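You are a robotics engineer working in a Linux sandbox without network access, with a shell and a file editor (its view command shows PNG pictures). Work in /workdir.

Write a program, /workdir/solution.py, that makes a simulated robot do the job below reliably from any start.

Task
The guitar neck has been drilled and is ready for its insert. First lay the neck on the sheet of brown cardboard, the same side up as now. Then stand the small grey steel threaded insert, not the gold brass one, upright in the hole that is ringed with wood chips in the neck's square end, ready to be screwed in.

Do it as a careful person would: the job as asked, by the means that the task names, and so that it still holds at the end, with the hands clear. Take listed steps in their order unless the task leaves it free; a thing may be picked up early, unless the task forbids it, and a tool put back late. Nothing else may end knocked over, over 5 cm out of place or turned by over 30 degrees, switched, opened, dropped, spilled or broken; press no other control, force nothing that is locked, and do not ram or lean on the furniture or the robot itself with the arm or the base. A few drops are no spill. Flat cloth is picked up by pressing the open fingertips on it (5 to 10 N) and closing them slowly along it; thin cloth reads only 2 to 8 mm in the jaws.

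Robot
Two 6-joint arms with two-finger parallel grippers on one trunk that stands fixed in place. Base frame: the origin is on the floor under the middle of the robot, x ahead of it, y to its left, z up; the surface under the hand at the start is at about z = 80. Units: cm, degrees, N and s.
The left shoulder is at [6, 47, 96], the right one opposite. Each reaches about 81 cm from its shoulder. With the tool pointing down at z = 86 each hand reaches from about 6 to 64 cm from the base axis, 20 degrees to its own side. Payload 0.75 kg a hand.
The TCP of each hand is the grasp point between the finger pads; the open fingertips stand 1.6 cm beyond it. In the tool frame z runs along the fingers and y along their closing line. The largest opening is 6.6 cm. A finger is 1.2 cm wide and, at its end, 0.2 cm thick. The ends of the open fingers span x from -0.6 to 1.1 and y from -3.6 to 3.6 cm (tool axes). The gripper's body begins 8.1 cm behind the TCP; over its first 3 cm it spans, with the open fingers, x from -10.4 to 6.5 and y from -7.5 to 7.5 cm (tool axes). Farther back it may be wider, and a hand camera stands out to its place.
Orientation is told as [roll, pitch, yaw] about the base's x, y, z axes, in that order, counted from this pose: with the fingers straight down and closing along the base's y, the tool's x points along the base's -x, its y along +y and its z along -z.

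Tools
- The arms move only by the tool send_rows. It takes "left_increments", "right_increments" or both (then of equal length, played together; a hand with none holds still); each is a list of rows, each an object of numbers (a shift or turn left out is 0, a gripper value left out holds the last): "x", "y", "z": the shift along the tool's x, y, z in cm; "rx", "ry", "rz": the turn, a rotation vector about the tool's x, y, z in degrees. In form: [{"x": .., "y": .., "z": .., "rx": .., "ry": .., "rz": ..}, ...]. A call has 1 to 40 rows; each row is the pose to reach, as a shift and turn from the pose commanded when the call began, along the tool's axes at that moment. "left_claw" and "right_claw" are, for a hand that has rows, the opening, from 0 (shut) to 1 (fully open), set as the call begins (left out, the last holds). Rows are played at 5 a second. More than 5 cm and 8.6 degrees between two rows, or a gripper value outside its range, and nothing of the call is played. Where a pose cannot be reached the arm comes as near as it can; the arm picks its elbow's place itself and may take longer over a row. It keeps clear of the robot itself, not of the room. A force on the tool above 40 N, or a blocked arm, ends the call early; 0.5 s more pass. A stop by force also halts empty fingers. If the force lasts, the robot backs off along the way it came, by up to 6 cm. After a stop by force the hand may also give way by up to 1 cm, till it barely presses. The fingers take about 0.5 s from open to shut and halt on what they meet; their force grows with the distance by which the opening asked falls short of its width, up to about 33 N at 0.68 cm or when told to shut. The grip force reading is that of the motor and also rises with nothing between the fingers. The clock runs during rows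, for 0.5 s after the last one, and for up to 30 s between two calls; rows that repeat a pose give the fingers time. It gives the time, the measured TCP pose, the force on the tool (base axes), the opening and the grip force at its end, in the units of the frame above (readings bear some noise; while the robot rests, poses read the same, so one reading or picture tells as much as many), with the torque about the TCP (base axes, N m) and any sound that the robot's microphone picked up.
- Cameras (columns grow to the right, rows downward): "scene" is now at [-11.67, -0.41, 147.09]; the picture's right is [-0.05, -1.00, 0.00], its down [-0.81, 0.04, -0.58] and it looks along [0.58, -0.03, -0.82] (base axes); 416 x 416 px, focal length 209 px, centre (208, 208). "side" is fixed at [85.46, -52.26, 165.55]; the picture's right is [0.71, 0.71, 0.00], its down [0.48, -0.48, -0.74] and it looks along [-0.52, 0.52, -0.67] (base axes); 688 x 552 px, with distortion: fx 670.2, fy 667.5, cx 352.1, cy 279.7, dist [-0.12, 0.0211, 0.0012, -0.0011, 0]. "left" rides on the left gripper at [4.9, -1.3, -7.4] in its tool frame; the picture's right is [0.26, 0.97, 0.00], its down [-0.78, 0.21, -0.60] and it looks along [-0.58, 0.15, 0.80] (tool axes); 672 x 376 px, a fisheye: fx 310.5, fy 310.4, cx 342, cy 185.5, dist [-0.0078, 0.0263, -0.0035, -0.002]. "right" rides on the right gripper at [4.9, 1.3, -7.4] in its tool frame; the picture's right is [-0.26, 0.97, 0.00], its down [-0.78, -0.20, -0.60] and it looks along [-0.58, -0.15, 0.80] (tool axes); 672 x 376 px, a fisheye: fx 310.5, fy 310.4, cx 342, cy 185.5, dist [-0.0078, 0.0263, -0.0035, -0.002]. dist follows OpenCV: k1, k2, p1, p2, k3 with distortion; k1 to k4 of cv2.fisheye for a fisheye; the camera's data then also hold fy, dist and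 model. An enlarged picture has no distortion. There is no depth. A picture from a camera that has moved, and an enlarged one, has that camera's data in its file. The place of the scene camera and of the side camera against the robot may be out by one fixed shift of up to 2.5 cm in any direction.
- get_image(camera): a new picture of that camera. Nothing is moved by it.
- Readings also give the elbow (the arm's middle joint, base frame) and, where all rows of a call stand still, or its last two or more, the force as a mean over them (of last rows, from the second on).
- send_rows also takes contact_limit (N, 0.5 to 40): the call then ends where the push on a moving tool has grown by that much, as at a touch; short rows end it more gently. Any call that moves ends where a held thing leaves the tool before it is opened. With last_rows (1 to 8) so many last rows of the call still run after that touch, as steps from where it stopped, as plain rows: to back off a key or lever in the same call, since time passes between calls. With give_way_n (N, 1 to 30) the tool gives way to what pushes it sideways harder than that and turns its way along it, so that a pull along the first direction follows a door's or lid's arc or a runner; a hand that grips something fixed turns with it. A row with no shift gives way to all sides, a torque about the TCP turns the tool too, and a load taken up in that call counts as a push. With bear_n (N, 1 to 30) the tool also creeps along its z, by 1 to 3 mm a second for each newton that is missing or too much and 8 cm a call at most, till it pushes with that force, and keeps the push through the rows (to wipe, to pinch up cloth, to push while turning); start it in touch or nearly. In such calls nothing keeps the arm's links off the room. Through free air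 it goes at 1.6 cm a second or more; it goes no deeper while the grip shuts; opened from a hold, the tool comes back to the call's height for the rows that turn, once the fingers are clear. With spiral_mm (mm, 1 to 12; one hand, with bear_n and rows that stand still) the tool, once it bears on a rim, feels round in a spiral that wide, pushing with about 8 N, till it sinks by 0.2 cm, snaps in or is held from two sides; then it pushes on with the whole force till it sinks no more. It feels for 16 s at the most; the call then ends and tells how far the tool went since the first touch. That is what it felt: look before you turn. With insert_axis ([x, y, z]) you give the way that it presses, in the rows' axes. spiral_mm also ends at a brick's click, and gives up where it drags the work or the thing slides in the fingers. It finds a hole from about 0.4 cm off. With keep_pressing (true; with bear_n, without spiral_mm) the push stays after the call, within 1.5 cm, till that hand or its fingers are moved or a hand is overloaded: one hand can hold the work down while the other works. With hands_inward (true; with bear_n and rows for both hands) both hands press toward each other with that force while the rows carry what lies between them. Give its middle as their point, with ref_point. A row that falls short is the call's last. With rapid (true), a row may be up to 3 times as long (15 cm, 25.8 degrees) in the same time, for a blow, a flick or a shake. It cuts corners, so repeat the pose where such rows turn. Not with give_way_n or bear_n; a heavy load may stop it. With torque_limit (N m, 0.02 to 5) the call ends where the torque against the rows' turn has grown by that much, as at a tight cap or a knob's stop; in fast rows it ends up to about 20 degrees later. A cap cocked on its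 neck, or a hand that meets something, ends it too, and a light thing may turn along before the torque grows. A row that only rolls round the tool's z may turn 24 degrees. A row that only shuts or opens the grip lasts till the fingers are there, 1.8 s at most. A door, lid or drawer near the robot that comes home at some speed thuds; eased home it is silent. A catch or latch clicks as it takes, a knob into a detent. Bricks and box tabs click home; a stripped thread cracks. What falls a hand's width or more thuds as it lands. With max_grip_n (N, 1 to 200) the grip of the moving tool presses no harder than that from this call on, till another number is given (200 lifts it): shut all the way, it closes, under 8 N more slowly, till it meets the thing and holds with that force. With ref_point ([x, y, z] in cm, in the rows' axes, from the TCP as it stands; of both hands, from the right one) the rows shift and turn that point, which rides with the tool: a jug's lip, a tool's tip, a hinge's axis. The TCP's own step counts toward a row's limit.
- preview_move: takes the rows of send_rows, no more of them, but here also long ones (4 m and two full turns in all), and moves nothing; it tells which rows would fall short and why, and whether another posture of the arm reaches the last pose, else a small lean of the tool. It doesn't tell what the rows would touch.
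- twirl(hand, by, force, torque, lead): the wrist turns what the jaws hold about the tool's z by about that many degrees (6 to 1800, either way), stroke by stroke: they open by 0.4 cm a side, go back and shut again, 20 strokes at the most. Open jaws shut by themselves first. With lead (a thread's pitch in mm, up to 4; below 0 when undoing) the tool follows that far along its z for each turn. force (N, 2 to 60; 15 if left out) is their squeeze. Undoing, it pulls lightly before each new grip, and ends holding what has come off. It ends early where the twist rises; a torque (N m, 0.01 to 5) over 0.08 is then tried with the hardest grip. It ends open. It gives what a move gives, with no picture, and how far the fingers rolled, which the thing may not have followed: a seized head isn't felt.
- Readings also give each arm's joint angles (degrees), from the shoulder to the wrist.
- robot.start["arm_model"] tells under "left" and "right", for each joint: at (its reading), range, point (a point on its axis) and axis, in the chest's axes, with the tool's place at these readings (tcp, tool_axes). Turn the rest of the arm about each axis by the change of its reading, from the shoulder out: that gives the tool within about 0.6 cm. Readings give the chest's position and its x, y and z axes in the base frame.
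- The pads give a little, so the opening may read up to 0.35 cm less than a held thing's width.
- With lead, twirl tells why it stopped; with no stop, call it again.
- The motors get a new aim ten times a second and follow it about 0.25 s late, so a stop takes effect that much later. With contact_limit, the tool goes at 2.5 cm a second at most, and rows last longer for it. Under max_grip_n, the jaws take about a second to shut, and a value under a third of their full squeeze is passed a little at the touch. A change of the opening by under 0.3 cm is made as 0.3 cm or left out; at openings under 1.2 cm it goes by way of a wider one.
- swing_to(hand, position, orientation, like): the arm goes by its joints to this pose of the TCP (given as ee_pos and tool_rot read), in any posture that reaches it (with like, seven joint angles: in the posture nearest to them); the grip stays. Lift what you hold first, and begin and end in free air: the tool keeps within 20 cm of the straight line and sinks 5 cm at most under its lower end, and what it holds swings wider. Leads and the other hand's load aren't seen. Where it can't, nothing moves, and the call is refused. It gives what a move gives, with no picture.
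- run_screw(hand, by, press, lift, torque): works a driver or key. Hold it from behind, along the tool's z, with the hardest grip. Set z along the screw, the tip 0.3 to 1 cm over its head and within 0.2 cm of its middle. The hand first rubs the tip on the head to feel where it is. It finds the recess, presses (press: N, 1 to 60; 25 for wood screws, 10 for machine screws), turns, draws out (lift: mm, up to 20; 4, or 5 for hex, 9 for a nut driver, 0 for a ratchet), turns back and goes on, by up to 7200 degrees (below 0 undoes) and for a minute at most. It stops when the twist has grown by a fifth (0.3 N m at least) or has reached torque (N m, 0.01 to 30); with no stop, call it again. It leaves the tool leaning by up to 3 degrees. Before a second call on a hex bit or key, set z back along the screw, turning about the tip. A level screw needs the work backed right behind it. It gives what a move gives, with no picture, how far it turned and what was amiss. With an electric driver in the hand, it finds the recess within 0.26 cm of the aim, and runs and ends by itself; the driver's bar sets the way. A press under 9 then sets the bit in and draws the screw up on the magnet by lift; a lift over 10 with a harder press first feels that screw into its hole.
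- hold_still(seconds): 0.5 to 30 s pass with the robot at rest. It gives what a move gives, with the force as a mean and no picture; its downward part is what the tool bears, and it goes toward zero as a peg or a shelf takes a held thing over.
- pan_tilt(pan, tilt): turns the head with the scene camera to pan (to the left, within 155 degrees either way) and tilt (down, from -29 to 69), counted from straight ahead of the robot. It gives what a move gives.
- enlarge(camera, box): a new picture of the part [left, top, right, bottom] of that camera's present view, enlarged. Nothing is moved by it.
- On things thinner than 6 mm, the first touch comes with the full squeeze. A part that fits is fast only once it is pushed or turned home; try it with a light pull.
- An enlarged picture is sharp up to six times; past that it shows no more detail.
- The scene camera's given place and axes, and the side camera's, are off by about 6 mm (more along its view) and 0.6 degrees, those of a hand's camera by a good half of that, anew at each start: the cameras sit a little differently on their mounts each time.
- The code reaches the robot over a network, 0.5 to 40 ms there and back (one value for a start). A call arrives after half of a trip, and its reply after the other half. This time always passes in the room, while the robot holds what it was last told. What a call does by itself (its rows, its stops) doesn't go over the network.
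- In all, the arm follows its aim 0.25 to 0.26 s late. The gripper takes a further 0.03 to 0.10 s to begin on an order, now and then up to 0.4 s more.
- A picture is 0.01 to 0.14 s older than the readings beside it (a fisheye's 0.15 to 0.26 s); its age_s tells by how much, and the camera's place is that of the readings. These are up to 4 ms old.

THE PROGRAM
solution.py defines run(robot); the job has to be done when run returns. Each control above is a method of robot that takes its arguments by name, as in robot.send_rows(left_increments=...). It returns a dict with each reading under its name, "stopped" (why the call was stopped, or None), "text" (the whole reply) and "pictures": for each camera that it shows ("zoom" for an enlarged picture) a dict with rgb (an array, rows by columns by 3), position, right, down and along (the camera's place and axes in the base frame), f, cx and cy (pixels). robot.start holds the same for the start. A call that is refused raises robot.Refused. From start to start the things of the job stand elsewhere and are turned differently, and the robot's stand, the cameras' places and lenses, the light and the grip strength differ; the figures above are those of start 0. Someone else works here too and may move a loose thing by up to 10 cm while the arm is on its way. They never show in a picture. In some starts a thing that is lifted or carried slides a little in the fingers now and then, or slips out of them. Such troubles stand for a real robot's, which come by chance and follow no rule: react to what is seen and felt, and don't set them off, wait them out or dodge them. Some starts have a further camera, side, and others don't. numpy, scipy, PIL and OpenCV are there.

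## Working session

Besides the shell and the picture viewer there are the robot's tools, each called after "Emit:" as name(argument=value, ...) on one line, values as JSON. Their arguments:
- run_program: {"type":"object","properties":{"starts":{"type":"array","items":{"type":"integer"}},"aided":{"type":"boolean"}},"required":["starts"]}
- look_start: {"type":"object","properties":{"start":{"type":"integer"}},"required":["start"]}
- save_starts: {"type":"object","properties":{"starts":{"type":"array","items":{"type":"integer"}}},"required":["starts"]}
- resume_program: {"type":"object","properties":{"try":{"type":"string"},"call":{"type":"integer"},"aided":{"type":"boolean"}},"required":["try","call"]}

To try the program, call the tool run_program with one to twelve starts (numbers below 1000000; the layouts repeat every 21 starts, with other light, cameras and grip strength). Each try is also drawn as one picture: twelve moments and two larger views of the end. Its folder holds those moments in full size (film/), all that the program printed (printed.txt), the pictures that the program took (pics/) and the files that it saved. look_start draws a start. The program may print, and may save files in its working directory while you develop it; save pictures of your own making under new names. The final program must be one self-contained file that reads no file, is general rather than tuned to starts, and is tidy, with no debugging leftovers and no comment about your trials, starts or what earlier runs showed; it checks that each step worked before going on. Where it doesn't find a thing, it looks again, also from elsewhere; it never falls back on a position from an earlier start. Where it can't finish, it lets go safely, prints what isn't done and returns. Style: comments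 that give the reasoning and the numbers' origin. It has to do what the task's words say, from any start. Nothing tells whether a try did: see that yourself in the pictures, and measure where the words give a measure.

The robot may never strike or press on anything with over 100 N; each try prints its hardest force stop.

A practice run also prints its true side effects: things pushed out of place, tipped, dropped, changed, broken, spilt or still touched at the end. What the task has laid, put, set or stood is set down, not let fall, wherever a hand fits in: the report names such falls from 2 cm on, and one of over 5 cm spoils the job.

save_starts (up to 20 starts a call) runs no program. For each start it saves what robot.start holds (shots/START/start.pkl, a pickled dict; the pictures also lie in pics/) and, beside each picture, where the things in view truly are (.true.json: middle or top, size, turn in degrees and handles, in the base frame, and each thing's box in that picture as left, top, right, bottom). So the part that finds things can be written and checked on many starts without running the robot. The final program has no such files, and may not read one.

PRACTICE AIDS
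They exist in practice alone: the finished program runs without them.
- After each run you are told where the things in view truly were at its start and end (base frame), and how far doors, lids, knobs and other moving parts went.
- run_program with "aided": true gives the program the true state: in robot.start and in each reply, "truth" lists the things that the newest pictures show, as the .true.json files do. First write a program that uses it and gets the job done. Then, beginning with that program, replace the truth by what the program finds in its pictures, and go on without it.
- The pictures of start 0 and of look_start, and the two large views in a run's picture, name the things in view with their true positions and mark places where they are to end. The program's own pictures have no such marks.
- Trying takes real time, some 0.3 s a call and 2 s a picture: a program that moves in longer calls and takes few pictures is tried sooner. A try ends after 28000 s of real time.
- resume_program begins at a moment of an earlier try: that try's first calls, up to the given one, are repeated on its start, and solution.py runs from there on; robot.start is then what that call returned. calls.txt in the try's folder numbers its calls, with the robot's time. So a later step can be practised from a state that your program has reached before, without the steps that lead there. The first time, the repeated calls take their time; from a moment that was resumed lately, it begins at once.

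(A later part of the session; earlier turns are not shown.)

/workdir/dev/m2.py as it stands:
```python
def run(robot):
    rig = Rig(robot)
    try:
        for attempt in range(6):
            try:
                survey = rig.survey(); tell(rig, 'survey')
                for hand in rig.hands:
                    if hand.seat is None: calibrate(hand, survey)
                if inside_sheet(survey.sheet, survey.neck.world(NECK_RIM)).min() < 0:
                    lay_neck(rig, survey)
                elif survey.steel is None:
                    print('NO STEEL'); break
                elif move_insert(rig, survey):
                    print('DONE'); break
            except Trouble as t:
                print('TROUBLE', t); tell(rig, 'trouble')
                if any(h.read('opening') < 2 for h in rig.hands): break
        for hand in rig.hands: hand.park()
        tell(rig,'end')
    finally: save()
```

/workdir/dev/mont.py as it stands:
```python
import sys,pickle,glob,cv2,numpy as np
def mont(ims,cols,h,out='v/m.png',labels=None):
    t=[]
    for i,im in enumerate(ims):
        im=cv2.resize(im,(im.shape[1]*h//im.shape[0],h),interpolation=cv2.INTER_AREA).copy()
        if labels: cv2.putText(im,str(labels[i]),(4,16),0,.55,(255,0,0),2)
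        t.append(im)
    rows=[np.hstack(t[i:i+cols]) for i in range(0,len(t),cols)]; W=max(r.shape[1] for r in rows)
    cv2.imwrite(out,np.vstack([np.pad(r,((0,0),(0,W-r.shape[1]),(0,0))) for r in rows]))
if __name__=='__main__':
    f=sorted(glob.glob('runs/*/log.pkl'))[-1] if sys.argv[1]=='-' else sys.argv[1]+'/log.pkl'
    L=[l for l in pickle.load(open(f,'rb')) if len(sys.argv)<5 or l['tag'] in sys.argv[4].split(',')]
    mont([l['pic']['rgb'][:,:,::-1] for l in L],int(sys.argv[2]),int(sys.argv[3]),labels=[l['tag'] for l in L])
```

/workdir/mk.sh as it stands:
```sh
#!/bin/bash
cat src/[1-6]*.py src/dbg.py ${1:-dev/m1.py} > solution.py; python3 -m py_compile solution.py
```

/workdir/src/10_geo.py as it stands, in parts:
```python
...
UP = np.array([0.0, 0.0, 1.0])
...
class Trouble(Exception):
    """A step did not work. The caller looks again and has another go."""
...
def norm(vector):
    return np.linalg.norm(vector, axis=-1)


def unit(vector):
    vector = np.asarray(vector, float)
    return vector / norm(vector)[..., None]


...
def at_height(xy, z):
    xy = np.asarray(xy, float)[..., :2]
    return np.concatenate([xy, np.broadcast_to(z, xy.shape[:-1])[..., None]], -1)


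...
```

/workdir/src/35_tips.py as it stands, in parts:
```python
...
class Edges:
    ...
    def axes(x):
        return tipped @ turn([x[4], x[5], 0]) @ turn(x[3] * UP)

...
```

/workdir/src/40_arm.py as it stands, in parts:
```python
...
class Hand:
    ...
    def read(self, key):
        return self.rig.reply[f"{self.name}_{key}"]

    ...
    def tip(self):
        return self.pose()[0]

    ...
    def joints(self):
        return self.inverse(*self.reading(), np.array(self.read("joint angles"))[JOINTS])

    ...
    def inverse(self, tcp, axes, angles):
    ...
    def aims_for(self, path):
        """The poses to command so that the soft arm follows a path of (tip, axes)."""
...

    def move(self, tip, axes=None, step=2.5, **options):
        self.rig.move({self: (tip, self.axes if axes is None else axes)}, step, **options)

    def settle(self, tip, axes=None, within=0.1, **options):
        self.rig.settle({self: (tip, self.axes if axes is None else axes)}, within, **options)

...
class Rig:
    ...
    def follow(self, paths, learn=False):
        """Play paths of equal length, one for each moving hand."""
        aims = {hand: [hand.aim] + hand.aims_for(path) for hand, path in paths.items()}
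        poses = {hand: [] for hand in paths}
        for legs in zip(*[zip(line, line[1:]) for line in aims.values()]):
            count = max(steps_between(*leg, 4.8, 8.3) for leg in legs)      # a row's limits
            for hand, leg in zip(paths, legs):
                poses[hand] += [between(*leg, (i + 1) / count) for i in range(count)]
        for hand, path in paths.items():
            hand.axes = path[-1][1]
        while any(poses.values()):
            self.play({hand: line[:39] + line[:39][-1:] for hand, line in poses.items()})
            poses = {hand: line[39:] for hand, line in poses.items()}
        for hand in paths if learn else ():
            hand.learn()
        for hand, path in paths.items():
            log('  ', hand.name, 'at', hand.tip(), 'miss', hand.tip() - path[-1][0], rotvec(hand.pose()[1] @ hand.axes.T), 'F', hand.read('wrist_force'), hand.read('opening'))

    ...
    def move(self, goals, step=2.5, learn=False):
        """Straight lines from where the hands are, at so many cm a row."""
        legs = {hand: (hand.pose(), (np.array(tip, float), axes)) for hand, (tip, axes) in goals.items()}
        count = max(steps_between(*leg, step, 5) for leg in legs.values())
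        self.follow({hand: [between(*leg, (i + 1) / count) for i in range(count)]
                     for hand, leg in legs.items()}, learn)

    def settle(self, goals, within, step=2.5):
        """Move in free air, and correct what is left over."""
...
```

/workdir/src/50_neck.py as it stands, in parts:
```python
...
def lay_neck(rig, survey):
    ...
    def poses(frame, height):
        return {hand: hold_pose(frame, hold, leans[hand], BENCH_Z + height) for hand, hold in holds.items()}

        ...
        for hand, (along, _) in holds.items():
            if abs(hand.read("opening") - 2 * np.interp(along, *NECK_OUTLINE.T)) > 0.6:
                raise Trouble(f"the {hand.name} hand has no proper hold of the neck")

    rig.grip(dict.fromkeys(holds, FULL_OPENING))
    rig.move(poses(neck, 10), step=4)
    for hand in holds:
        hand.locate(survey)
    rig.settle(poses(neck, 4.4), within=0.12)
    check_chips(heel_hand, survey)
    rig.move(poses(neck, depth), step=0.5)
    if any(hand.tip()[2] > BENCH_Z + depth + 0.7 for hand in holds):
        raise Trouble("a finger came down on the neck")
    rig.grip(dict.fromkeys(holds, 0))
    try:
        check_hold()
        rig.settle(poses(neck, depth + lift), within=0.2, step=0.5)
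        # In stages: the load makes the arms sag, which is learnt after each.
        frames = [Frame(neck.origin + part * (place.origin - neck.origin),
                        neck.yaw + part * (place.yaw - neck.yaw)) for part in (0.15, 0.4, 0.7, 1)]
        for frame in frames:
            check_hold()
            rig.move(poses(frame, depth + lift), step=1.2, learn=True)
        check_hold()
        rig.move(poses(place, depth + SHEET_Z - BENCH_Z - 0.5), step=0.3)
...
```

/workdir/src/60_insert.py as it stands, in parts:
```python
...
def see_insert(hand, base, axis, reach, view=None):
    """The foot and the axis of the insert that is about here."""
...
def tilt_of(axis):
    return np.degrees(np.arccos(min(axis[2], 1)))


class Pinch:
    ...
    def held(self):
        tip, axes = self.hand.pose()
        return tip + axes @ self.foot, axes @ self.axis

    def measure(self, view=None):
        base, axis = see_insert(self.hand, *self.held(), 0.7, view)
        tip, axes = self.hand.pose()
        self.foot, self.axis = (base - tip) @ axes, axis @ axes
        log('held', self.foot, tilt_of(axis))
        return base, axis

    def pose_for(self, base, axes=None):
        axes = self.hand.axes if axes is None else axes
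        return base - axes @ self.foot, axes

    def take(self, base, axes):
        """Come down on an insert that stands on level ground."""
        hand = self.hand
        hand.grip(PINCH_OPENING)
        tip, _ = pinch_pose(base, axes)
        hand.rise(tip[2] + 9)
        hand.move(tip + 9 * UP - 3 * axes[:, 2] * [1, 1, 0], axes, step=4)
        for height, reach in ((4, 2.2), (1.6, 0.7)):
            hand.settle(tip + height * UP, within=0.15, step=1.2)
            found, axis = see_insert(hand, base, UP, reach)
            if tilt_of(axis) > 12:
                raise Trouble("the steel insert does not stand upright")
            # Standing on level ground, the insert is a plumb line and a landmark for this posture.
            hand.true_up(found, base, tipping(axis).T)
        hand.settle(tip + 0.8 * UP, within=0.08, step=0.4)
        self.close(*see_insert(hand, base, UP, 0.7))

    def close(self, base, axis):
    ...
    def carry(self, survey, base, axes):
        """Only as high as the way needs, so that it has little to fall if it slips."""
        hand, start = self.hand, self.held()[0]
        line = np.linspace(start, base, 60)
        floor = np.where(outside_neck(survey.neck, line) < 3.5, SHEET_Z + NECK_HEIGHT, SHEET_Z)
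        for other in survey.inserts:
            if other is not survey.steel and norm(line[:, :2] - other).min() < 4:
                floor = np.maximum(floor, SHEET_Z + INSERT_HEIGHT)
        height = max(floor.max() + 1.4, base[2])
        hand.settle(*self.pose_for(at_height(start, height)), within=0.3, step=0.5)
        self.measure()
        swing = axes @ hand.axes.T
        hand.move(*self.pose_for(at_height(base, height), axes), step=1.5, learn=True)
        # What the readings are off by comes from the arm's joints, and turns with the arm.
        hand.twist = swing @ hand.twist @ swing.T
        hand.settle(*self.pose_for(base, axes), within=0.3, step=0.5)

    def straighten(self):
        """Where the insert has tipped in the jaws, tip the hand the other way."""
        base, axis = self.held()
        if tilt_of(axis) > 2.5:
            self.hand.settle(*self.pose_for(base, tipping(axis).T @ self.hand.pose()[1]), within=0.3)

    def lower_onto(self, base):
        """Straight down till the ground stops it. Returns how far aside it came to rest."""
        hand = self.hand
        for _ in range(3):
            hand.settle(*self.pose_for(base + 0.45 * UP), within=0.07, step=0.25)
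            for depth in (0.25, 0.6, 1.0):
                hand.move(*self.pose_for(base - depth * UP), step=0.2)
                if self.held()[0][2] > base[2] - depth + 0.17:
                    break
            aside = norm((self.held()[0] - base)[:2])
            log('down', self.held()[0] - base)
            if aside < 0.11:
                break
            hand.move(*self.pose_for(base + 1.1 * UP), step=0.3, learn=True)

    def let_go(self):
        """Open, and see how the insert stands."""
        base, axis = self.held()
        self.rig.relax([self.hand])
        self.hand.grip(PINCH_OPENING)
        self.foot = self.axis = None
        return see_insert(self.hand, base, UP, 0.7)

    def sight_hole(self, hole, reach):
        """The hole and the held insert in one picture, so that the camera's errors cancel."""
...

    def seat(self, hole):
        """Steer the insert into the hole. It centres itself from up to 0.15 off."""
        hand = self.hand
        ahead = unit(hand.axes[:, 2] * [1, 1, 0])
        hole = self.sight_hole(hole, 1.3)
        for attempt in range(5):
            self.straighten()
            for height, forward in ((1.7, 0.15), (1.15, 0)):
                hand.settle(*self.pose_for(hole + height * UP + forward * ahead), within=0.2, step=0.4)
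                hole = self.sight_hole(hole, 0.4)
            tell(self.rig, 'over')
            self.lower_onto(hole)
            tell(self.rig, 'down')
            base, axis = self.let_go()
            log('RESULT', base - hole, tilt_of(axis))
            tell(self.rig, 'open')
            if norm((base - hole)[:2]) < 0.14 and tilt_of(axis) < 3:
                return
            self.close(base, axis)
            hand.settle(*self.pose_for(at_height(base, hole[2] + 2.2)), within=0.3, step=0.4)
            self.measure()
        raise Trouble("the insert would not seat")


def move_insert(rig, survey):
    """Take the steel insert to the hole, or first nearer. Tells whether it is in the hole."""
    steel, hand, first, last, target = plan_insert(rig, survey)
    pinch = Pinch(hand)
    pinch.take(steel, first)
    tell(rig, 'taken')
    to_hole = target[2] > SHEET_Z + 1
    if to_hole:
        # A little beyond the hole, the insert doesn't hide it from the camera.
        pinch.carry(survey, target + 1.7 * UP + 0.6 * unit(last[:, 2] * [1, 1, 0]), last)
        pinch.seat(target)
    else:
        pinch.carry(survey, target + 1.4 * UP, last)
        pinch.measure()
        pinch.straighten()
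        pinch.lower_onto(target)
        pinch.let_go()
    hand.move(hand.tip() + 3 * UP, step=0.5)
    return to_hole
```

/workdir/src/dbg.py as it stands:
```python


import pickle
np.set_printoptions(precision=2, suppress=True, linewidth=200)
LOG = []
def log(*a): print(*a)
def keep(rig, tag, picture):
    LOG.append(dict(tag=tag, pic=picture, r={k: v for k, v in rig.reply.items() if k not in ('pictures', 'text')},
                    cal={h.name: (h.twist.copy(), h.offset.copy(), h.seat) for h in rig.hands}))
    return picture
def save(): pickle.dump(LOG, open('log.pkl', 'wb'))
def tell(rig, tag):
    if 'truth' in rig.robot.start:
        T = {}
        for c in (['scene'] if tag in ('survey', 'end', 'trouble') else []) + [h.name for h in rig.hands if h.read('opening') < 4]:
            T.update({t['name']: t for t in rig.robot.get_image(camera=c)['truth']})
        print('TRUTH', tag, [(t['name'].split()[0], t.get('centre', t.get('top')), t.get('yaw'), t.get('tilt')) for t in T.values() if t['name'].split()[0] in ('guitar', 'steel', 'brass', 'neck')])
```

Emit:
run_program(starts=[3], aided=true)

```text
start 3: the program ran to its end; ended at 158 s after 123 calls; force stops 0; side effects: none; picture: runs/023_start3/film.png
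truly, at the start (base frame, cm): guitar neck middle [31.5, -18.4, 81.3], turned -90.0 degrees; cardboard sheet middle [55.5, 5.5, 80.2], turned 90.0 degrees; steel threaded insert middle [46.5, -3.5, 81.0], turned 90.0 degrees; neck heel hole top [31.5, 8.0, 80.9], turned -90.0 degrees; brass threaded insert middle [46.5, 6.5, 81.0], turned 90.0 degrees; right bench drawer middle [42.2, -13.0, 67.8], slid to 0.0 (shut 0.0, open 34.0)
truly, at the end (base frame, cm): guitar neck middle [52.1, 1.3, 81.7], turned -91.0 degrees; cardboard sheet middle [55.5, 5.5, 80.2], turned 90.0 degrees; steel threaded insert middle [52.5, 27.7, 83.7], turned 119.0 degrees; neck heel hole top [52.4, 27.7, 81.3], turned -91.0 degrees; black neck bolt middle [35.0, 65.0, 83.6], turned -90.0 degrees; mahogany trial block middle [35.0, 65.0, 81.4], turned -90.0 degrees; plywood board middle [62.6, -55.1, 97.8], turned -90.0 degrees; drill press switch middle [56.7, -54.3, 133.2], turned to -25.0 degrees (shut -25.0, open 25.0); grip mat middle [63.5, -56.5, 97.2], its own corners [[50.2, -36.0, 97.2], [50.2, -76.1, 97.2], [71.0, -77.3, 97.2], [80.0, -36.0, 97.2]], 100% lying open; drill chuck middle [65.0, -55.0, 118.1], turned to 0.0 degrees (shut 0.0, open 360.0); long hex key middle [48.3, 70.0, 81.0], turned -90.0 degrees; drill press table middle [64.5, -55.6, 95.4], slid to 0.0 (shut 0.0, open 4.0); quill lock lever middle [63.9, -47.4, 128.0], turned to 70.0 degrees (shut 0.0, open 70.0); vise jaw middle [20.8, 83.0, 85.8], slid to 8.0 (shut 0.0, open 9.0); drill quill middle [65.0, -55.0, 128.9], slid to 0.0 (shut 0.0, open 6.0); left bench drawer middle [42.2, 45.0, 67.8], slid to 0.0 (shut 0.0, open 34.0)
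truly, parts that move: right bench drawer slides from 0 (shut) to 340 (open) mm: 0 at the start, 0 to 0 on the way, 0 at the end; vise jaw slides from 0 (shut) to 90 (open) mm: 80 at the start, 80 to 80 on the way, 80 at the end; left bench drawer slides from 0 (shut) to 340 (open) mm: 0 at the start, 0 to 0 on the way, 0 at the end; drill press switch turns from -25 (shut) to 25 (open) degrees: -25 at the start, -25 to -25 on the way, -25 at the end; drill chuck turns from 0 (shut) to 360 (open) degrees: 0 at the start, 0 to 0 on the way, 0 at the end; drill press table slides from 0 (shut) to 40 (open) mm: 0 at the start, 0 to 0 on the way, 0 at the end; quill lock lever turns from 0 (shut) to 70 (open) degrees: 70 at the start, 70 to 70 on the way, 70 at the end; drill quill slides from 0 (shut) to 60 (open) mm: 0 at the start, 0 to 0 on the way, 0 at the end
[52.94 26.55 85.57] miss [ 0.19 -0.03  0.12] [-0.3  -0.57  0.09] F [17.5, -7.1, -3.1] 1.12
   left at [52.83 26.59 85.48] miss [0.08 0.01 0.02] [ 0.26  0.04 -0.07] F [17.2, -8.2, -3.2] 1.12
socket [ 0.12 -0.02 -0.06] [ 1.26 -0.36] 0.8 0
held [0.46 0.05 0.61] 1.3110653410463964
hole [51.36 26.71 82.77] [-0.52 -0.28 -0.33] 0.57
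   left at [51.74 26.51 85.25] miss [0.03 0.   0.06] [-0.18  0.   -0.  ] F [17.3, -5.5, -3.3] 1.12
socket [-0.03  0.01  0.04] [ 1.11 -0.16] 0.82 0
held [0.47 0.05 0.57] 1.1175853311263024
hole [51.35 26.74 82.83] [-0.02  0.04  0.05] 0.46
   left at [51.57 26.54 84.78] miss [-0.01 -0.04  0.12] [-0.04 -0.17  0.06] F [2.4, 0.4, 6.3] 1.12
socket [-0.01  0.02 -0.04] [ 0.8  -0.21] 0.83 0
held [0.49 0.07 0.6 ] 0.8283068012861494
hole [51.34 26.72 82.83] [-0.   -0.02  0.01] 0.39
TRUTH over [('guitar', [52.1, 1.3, 81.7], -91.0, 0), ('steel', [52.3, 27.7, 84.9], 122.0, 0), ('neck', [52.4, 27.7, 81.3], -91.0, None), ('brass', [46.5, 6.6, 81.0], 90.0, 0), ('neck', [90.0, 24.2, 80.6], -90.0, 0), ('neck', [92.0, 31.4, 80.8], -160.0, 86)]
   left at [51.52 26.51 84.06] miss [-0.06 -0.03  0.06] [-0.   -0.07  0.06] F [2.2, -0.8, 6.5] 1.12
   left at [51.6  26.49 84.03] miss [ 0.02 -0.06  0.02] [ 0.16  0.3  -0.02] F [-13.9, 3.5, 1.0] 1.12
   left at [51.68 26.52 83.49] miss [ 0.1  -0.02  0.19] [-0.03 -0.16 -0.24] F [4.2, -1.4, 10.1] 1.12
down [ 0.1  -0.02 -0.06]
TRUTH down [('guitar', [52.1, 1.3, 81.7], -91.0, 0), ('steel', [52.5, 27.7, 83.7], 120.0, 0), ('neck', [52.4, 27.7, 81.3], -91.0, None), ('brass', [46.5, 6.6, 81.0], 90.0, 0), ('neck', [92.8, 27.0, 80.6], -90.0, 0), ('neck', [92.0, 31.4, 80.8], -160.0, 86)]
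   left at [51.68 26.53 83.49] miss [-0.    0.01 -0.  ] [ 0.04  0.09 -0.1 ] F [-4.4, 3.1, -2.8] 1.12
grip [('left', 3.01, 0.0, array([51.62, 26.55, 83.49]))]
socket [ 0.03 -0.01  0.07] [ 0.33 -0.4 ] 0.82 0
RESULT [ 0.13 -0.02  0.  ] 0.5149202367527572
TRUTH open [('guitar', [52.1, 1.3, 81.7], -91.0, 0), ('steel', [52.5, 27.7, 83.7], 119.0, 0), ('neck', [52.4, 27.7, 81.3], -91.0, None), ('brass', [46.5, 6.6, 81.0], 90.0, 0), ('neck', [92.8, 27.0, 80.6], -90.0, 0), ('neck', [92.0, 31.4, 80.8], -160.0, 86)]
   left at [51.58 26.56 86.49] miss [-0.04  0.01  0.  ] [-0.35 -0.08  0.2 ] F [-0.1, -0.4, -8.6] 3.01
DONE
   left at [51.56 26.51 93.99] miss [-0.03 -0.05 -0.01] [-0.35 -0.08  0.3 ] F [0.0, 1.2, -8.8] 3.01
TRUTH end [('guitar', [52.1, 1.3, 81.7], -91.0, 0), ('steel', [52.5, 27.7, 83.7], 119.0, 0), ('neck', [52.4, 27.7, 81.3], -91.0, None)]
```

```bash
cd /workdir; grep -v TRUTH runs/023_start3/printed.txt | cut -c1-150 | sed -n 10,75p; python3 dev/mont.py - 5 330 left_zoom
```

```text
plan 1.2488776280087341 [51.3  26.55] -90.0 [np.int64(10), np.int64(22)]
grip [('left', 6.6, 0.0, array([38.95, 23.  , 94.26])), ('right', 6.6, 0.1, array([ 39.06, -15.71,  94.46]))]
   left at [30.53 10.17 90.02] miss [-0.02 -0.06  0.02] [-0.06  0.08  0.07] F [-8.7, 11.7, 0.4] 6.6
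   right at [ 30.86 -31.26  90.19] miss [0.16 0.01 0.19] [-0.08 -0.58  0.24] F [13.9, 5.7, -2.6] 6.6
left locate 0.52 [-0.68  0.14  0.1 ] [-0.08 -0.21 -0.  ]
right locate 0.76 [-1.24  4.28  1.69] [-0.49 -0.61 -0.35]
   left at [30.61 10.16 84.41] miss [ 0.05 -0.07  0.01] [-0.42 -0.07 -0.06] F [0.7, -2.8, 6.7] 6.6
   right at [ 30.86 -31.31  84.65] miss [ 0.16 -0.03  0.25] [ 0.02 -0.67  0.01] F [4.2, -1.8, 7.6] 6.6
   right at [ 30.52 -31.28  84.32] miss [-0.18 -0.01 -0.08] [-0.09  0.25  0.28] F [-3.0, -0.9, 2.8] 6.6
   right at [ 30.63 -31.28  84.36] miss [-0.07 -0.   -0.04] [0.01 0.23 0.08] F [-11.8, -2.6, 3.2] 6.6
chips [30.42  6.77 82.7 ] 0.22985008
chips [30.42  6.47 82.7 ] 0.2631372
   left at [30.52 10.27 80.64] miss [-0.03  0.05  0.04] [-0.03  0.03  0.04] F [1.9, -1.1, 5.4] 6.6
   right at [ 30.85 -31.31  80.63] miss [ 0.15 -0.03  0.03] [ 0.12 -0.32 -0.04] F [4.8, 0.4, 7.8] 6.6
grip [('left', 5.52, 32.6, array([30.54, 10.29, 80.55])), ('right', 4.37, 33.1, array([ 30.86, -31.33,  80.6 ]))]
   left at [30.43 10.18 84.17] miss [-0.13 -0.04 -0.23] [ 0.39 -0.06 -0.33] F [2.4, -2.4, -11.7] 5.52
   right at [ 30.61 -31.29  84.25] miss [-0.09 -0.02 -0.15] [-0.18 -0.12  0.24] F [-1.9, 1.4, -14.7] 4.37
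   left at [33.47 13.13 84.31] miss [-0.2   0.01 -0.09] [ 0.28 -0.06 -0.1 ] F [12.1, -15.3, -5.2] 5.52
   right at [ 33.78 -28.41  84.25] miss [-0.01 -0.03 -0.15] [ 0.02 -0.02  0.4 ] F [-12.0, -4.0, -1.7] 4.37
   left at [38.73 17.98 84.26] miss [-0.12  0.02 -0.14] [-0.1   0.03 -0.48] F [-12.2, 5.5, -0.9] 5.52
   right at [ 38.81 -23.51  84.13] miss [-0.14  0.04 -0.27] [0.01 0.51 0.28] F [-14.4, -5.5, -1.8] 4.37
   left at [45.08 23.7  84.4 ] miss [ 0.   -0.05 -0.  ] [-0.09  0.23 -0.66] F [-16.5, 5.8, -1.4] 5.52
   right at [ 45.   -17.84  84.21] miss [-0.12 -0.09 -0.19] [-0.39  0.39 -0.1 ] F [-17.3, -8.3, -3.1] 4.37
   left at [51.25 29.5  84.36] miss [-0.05 -0.05 -0.04] [ 0.01 -0.16 -0.52] F [-18.1, 3.9, -1.6] 5.52
   right at [ 51.14 -12.02  84.08] miss [-0.16 -0.07 -0.32] [-0.48  0.16  0.55] F [-23.3, -14.2, -3.0] 4.37
   left at [51.47 29.67 80.83] miss [0.17 0.12 0.33] [ 0.09 -0.16 -0.12] F [0.6, -0.7, 9.0] 5.52
   right at [ 51.4  -11.95  81.2 ] miss [0.1 0.  0.7] [ 0.32 -0.31  0.26] F [2.3, 1.4, 8.9] 4.34
   left at [51.49 29.67 80.87] miss [0.02 0.   0.04] [ 0.    0.1  -0.02] F [-11.2, 2.7, -5.1] 5.52
   right at [ 51.41 -11.95  81.23] miss [0.01 0.   0.03] [0.1  0.09 0.04] F [-10.7, -4.9, -3.6] 4.34
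grip [('left', 6.6, 0.1, array([51.49, 29.67, 80.83])), ('right', 6.54, 0.0, array([ 51.54, -11.9 ,  81.27]))]
   left at [51.51 29.79 84.86] miss [ 0.02  0.12 -0.14] [ 0.3  -0.1   0.03] F [0.0, 1.8, -9.3] 6.6
   right at [ 51.48 -11.96  84.63] miss [-0.06 -0.06 -0.37] [-0.1   0.1   0.14] F [-3.5, -2.0, -8.9] 6.54
   left at [51.6  29.8  93.95] miss [ 0.09  0.01 -0.05] [-0.1 -0.  -0.1] F [-0.4, 0.1, -7.7] 6.6
   right at [ 51.61 -12.04  93.58] miss [ 0.04 -0.14 -0.42] [-0.3 -0.   0. ] F [-1.9, -1.0, -9.5] 6.54
survey neck [51.88 26.99] -90.4114775553267 sheet [54.8  4.6] 90.0 steel [45.67 -4.24] [array([45.67, -4.24]), array([45.69,  5.71])] 1.00728654102029
direct 0.7200379536400786 29.999999999999993
grip [('left', 3.01, 0.1, array([ 25.85,  46.37, 107.76]))]
   left at [44.82 -3.25 89.76] miss [-0.05 -0.04 -0.2 ] [ 0.16  0.07 -0.05] F [-15.1, 18.0, -1.3] 3.01
   left at [45.64 -4.43 84.82] miss [-0.16 -0.04 -0.14] [ 0.13  0.27 -0.05] F [-13.8, 15.9, 1.7] 3.01
   left at [45.94 -4.61 85.  ] miss [ 0.15 -0.21  0.04] [-0.46 -0.44 -0.18] F [12.9, -18.4, -4.6] 3.01
   left at [45.74 -4.19 84.63] miss [-0.05  0.2  -0.33] [0.42 0.05 0.15] F [17.8, -21.2, -2.7] 3.01
   left at [45.7  -4.28 84.79] miss [-0.1   0.12 -0.17] [0.26 0.26 0.  ] F [1.3, -1.8, -6.3] 3.01
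socket [1.53 0.6  0.85] [14.12 14.23] 0.29 0
socket [1.66 0.36 0.73] [ 13.07 -11.12] 0.26 15
socket [ 1.03 -0.5   1.37] [17.62 17.55] 0.32 -15
socket [1.9  1.02 0.47] [ 12.98 -16.27] 0.26 30
socket [1.27 0.24 1.12] [15.91 15.49] 0.3 -30
TROUBLE the steel insert is not where it was expected
   left at [45.83 -4.17 93.83] miss [ 0.13  0.1  -0.17] [ 0.11 -0.14  0.1 ] F [0.2, 0.4, -8.9] 3.01
survey neck [51.88 26.99] -90.4134609496964 sheet [54.8  4.6] 90.0 steel [44.44  1.23] [array([45.68,  5.71]), array([44.44,  1.23])] 1.00717778520025
direct 0.0 18.000000000000007
grip [('left', 3.01, 0.1, array([ 25.89,  46.38, 107.75]))]
   left at [43.87  1.83 89.75] miss [-0.05 -0.01 -0.17] [0.27 0.13 0.2 ] F [-15.6, 17.1, -2.8] 3.01
   left at [44.53  1.16 84.8 ] miss [ 0.    0.02 -0.12] [ 0.17  0.41 -0.08] F [2.1, -1.8, 6.0] 3.01
socket [ 0.17 -0.31 -0.22] [-0.96  0.54] 0.76 0
   left at [44.48  1.09 82.52] miss [-0.05 -0.04  0.  ] [ 0.13 -0.26 -0.05] F [3.3, -3.1, 4.5] 3.01
socket [0.02 0.06 0.09] [0.79 0.02] 0.77 0
   left at [44.57  1.02 81.97] miss [ 0.05 -0.12  0.25] [-0.12 -0.28 -0.09] F [-7.0, 8.3, 2.5] 3.01
   left at [44.32  1.39 81.33] miss [-0.21  0.25 -0.39] [ 0.56  0.31 -0.06] F [-5.5, 5.9, 3.4] 3.01
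   left at [44.35  1.39 81.32] miss [-0.18  0.26 -0.4 ] [0.44 0.59 0.25] F [-12.6, 12.9, 1.2] 3.01
   left at [44.67  1.07 81.66] miss [ 0.14 -0.06 -0.06] [-0.18 -0.07  0.25] F [1.9, -0.1, -7.5] 3.01
socket [-0.01 -0.02  0.03] [-0.1   0.22] 0.74 0
   left at [44.61  0.95 81.15] miss [ 0.08 -0.15  0.21] [-0.47 -0.33 -0.17] F [3.8, -3.2, 6.7] 3.01
   left at [44.63  0.97 81.13] miss [ 0.02  0.02 -0.02] [0. 0. 0.] F [0.2, -0.3, -1.5] 3.01
grip [('left', 1.12, 20.0, array([44.66,  1.  , 81.16]))]
socket [ 0.04 -0.    0.04] [ 0.07 -0.33] 0.84 0
```

View /workdir/v/m.png

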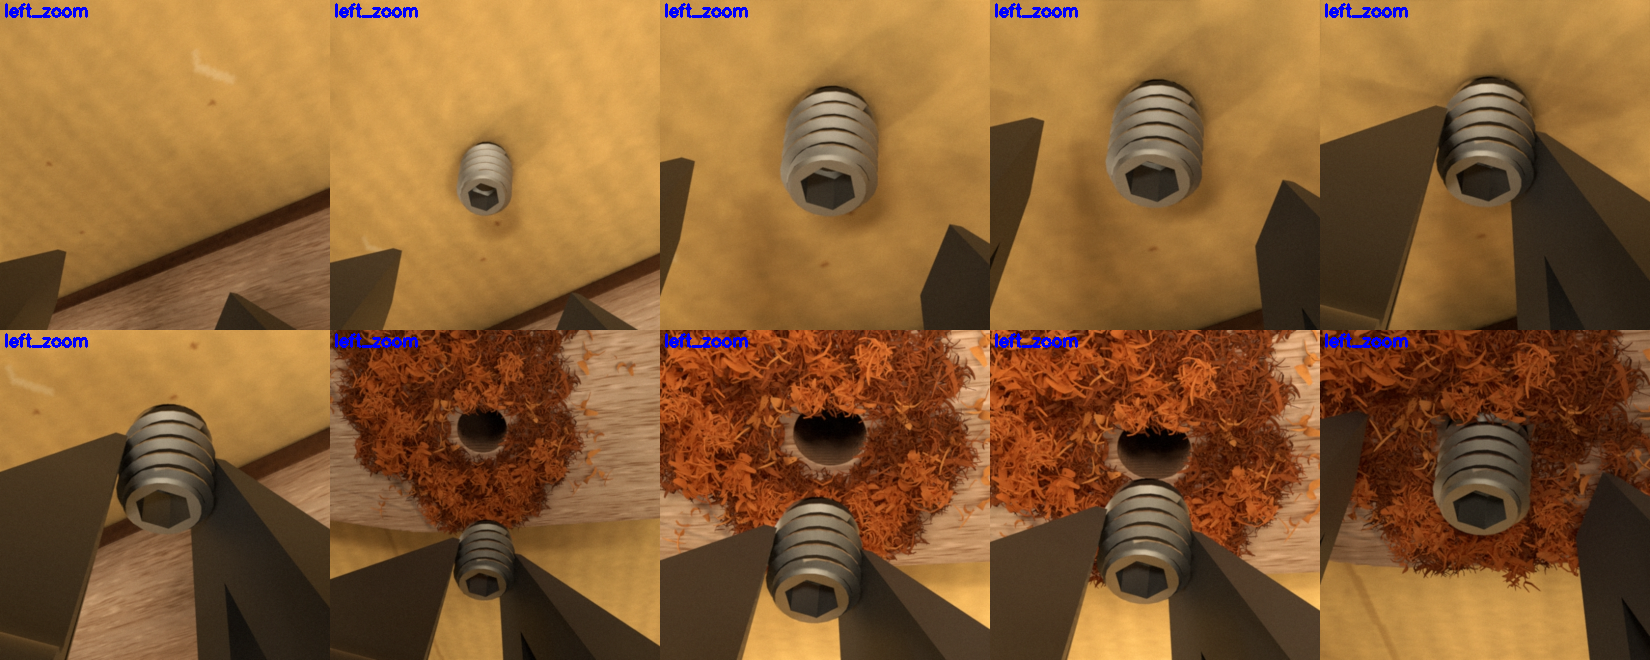

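```bash
cd /workdir; python3 - <<'E'
p='src/60_insert.py'; s=open(p).read()
s=s.replace('''            hand.settle(tip + height * UP, within=0.15, step=1.2)
''','''            hand.move(tip + height * UP, step=1.2, learn=True)
''')
s=s.replace('''        hand.settle(tip + 0.8 * UP, within=0.08, step=0.4)
        self.close(*see_insert(hand, base, UP, 0.7))
''','''        hand.move(tip + 0.7 * UP, step=0.3, learn=True)
        self.close(*see_insert(hand, base, UP, 0.7))
''')
s=s.replace("hand.move(tip + 9 * UP - 3 * axes[:, 2] * [1, 1, 0], axes, step=4)","hand.move(tip + 9 * UP - 1.5 * axes[:, 2] * [1, 1, 0], axes, step=4)")
a=s.index('    def lower_onto'); b=s.index('    def let_go')
s=s[:a]+'''    def above(self, base, height):
        """Go to a height on the way down to a place.

        The way slants a little toward the arm, so that the elbow keeps folding: a joint that
        stops or turns back sticks in its friction, and the hand ends 0.1 to 0.3 aside.
        """
        ahead = unit(at_height(base - self.hand.shoulder, 0.0))
        self.hand.move(*self.pose_for(base + height * UP + 0.15 * max(height, 0) * ahead),
                       step=0.25, learn=height > 0.3)

    def lower_onto(self, base, within):
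        """Down till the ground stops it. Tells whether it came to rest at the place."""
        for height in (0.45, -0.2, -0.5, -0.9):
            self.above(base, height)
            miss = self.held()[0] - base
            log('down', height, miss)
            if norm(miss[:2]) > within + 0.2 * max(height, 0):
                return False
            if height < 0 and miss[2] > height + 0.13:
                break
        return True

'''+s[b:]
a=s.index('    def seat'); b=s.index('def move_insert')
s=s[:a]+'''    def seat(self, hole):
        """Steer the insert into the hole. It centres itself from up to 0.15 off."""
        hole = self.sight_hole(hole, 1.3)
        for attempt in range(10):
            self.straighten()
            for height in (1.6, 1.1):
                self.above(hole, height)
                hole = self.sight_hole(hole, 0.4)
            tell(self.rig, 'over')
            if self.lower_onto(hole, 0.09 + 0.01 * attempt):
                base, axis = self.let_go()
                log('RESULT', base - hole, tilt_of(axis))
                tell(self.rig, 'open')
                if norm((base - hole)[:2]) < 0.14 and tilt_of(axis) < 3:
                    return
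                self.close(base, axis)
            self.hand.move(*self.pose_for(self.held()[0] + 0.9 * UP), step=0.3)
            self.above(hole, 2.2)
            self.measure()
        raise Trouble("the insert would not seat")


'''+s[b:]
s=s.replace('''        pinch.carry(survey, target + 1.7 * UP + 0.6 * unit(last[:, 2] * [1, 1, 0]), last)''','''        pinch.carry(survey, target + 2 * UP + 0.6 * unit(last[:, 2] * [1, 1, 0]), last)''')
s=s.replace("pinch.lower_onto(target)","pinch.lower_onto(target, 2)")
s=s.replace('''        hand.settle(*self.pose_for(at_height(start, height)), within=0.3, step=0.5)''','''        hand.move(*self.pose_for(at_height(start, height)), step=0.5, learn=True)''')
s=s.replace('''        hand.settle(*self.pose_for(base, axes), within=0.3, step=0.5)

''','''        if height > base[2] + 0.3:
            hand.move(*self.pose_for(base, axes), step=0.5, learn=True)

''')
s=s.replace('''        height = max(floor.max() + 1.4, base[2])
''','''        height = max(floor.max() + 1.4, base[2])
''')
open(p,'w').write(s)
p='src/40_arm.py'; s=open(p).read()
s=s.replace('''        aims = {hand: [hand.aim] + hand.aims_for(path) for hand, path in paths.items()}
''','''        _b = {hand: (hand.joints(), hand.way.copy(), hand.inverse(*hand.aim, hand.joints())) for hand in paths}
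        aims = {hand: [hand.aim] + hand.aims_for(path) for hand, path in paths.items()}
''')
s=s.replace('''        for hand in paths if learn else ():
''','''        for hand, path in paths.items(): joint_log(hand, _b[hand], len(path), learn)
        for hand in paths if learn else ():
''')
s=s.replace('''    def move(self, tip, axes=None, step=2.5, **options):
        self.rig.move({self: (tip, self.axes if axes is None else axes)}, step, **options)''','''    def move(self, tip, axes=None, step=2.5, learn=False):
        self.rig.move({self: (tip, self.axes if axes is None else axes)}, step, learn)''')
open(p,'w').write(s)
p='src/50_neck.py'; s=open(p).read()
s=s.replace("rig.settle(poses(neck, 4.4), within=0.12)","rig.move(poses(neck, 4.4), step=1.2, learn=True)")
s=s.replace("rig.settle(poses(neck, depth + lift), within=0.2, step=0.5)","rig.move(poses(neck, depth + lift), step=0.5, learn=True)")
open(p,'w').write(s)
p='src/dbg.py'; s=open(p).read()
s+='''JL = []
def joint_log(hand, before, n, learn):
    JL.append(dict(h=hand.name, q0=before[0], way0=before[1], c0=before[2], q=hand.joints(), goal=hand.goal, way=hand.way.copy(), c=hand.inverse(*hand.aim, hand.joints()), n=n, learn=learn, op=hand.read('opening'), tip=hand.tip(), trim=hand.trim.copy()))
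def save():
    pickle.dump(LOG, open('log.pkl', 'wb')); pickle.dump(JL, open('joints.pkl', 'wb'))
'''
open(p,'w').write(s)
E
./mk.sh dev/m2.py
cat > dev/sum.py <<'E'
import sys,glob,re
runs=sorted(glob.glob('runs/*_start*'))
n=int(sys.argv[1]); keys=sys.argv[2].split(',') if len(sys.argv)>2 else ['TROUBLE','STOP','RESULT','DONE','NO STEEL','direct','staged','Error','line ']
for r in runs[-n:]:
    print('==',r)
    for l in open(r+'/printed.txt'):
        if l.startswith('TRUTH end') or (l.startswith('TRUTH') and any(k.startswith('TRUTH') and l.startswith(k) for k in keys)):
            T=eval(l[l.index('['):]); print('  ',l.split()[1],[(t[0],t[1],t[3]) for t in T if t[0]=='steel' or (t[0]=='neck' and t[3] is None)])
        elif any(k in l for k in keys) and not l.startswith('TRUTH'): print('  ',re.sub(r'(\.\d\d)\d+',r'\1',l.rstrip())[:170])
E
```

```text
(no output)
```

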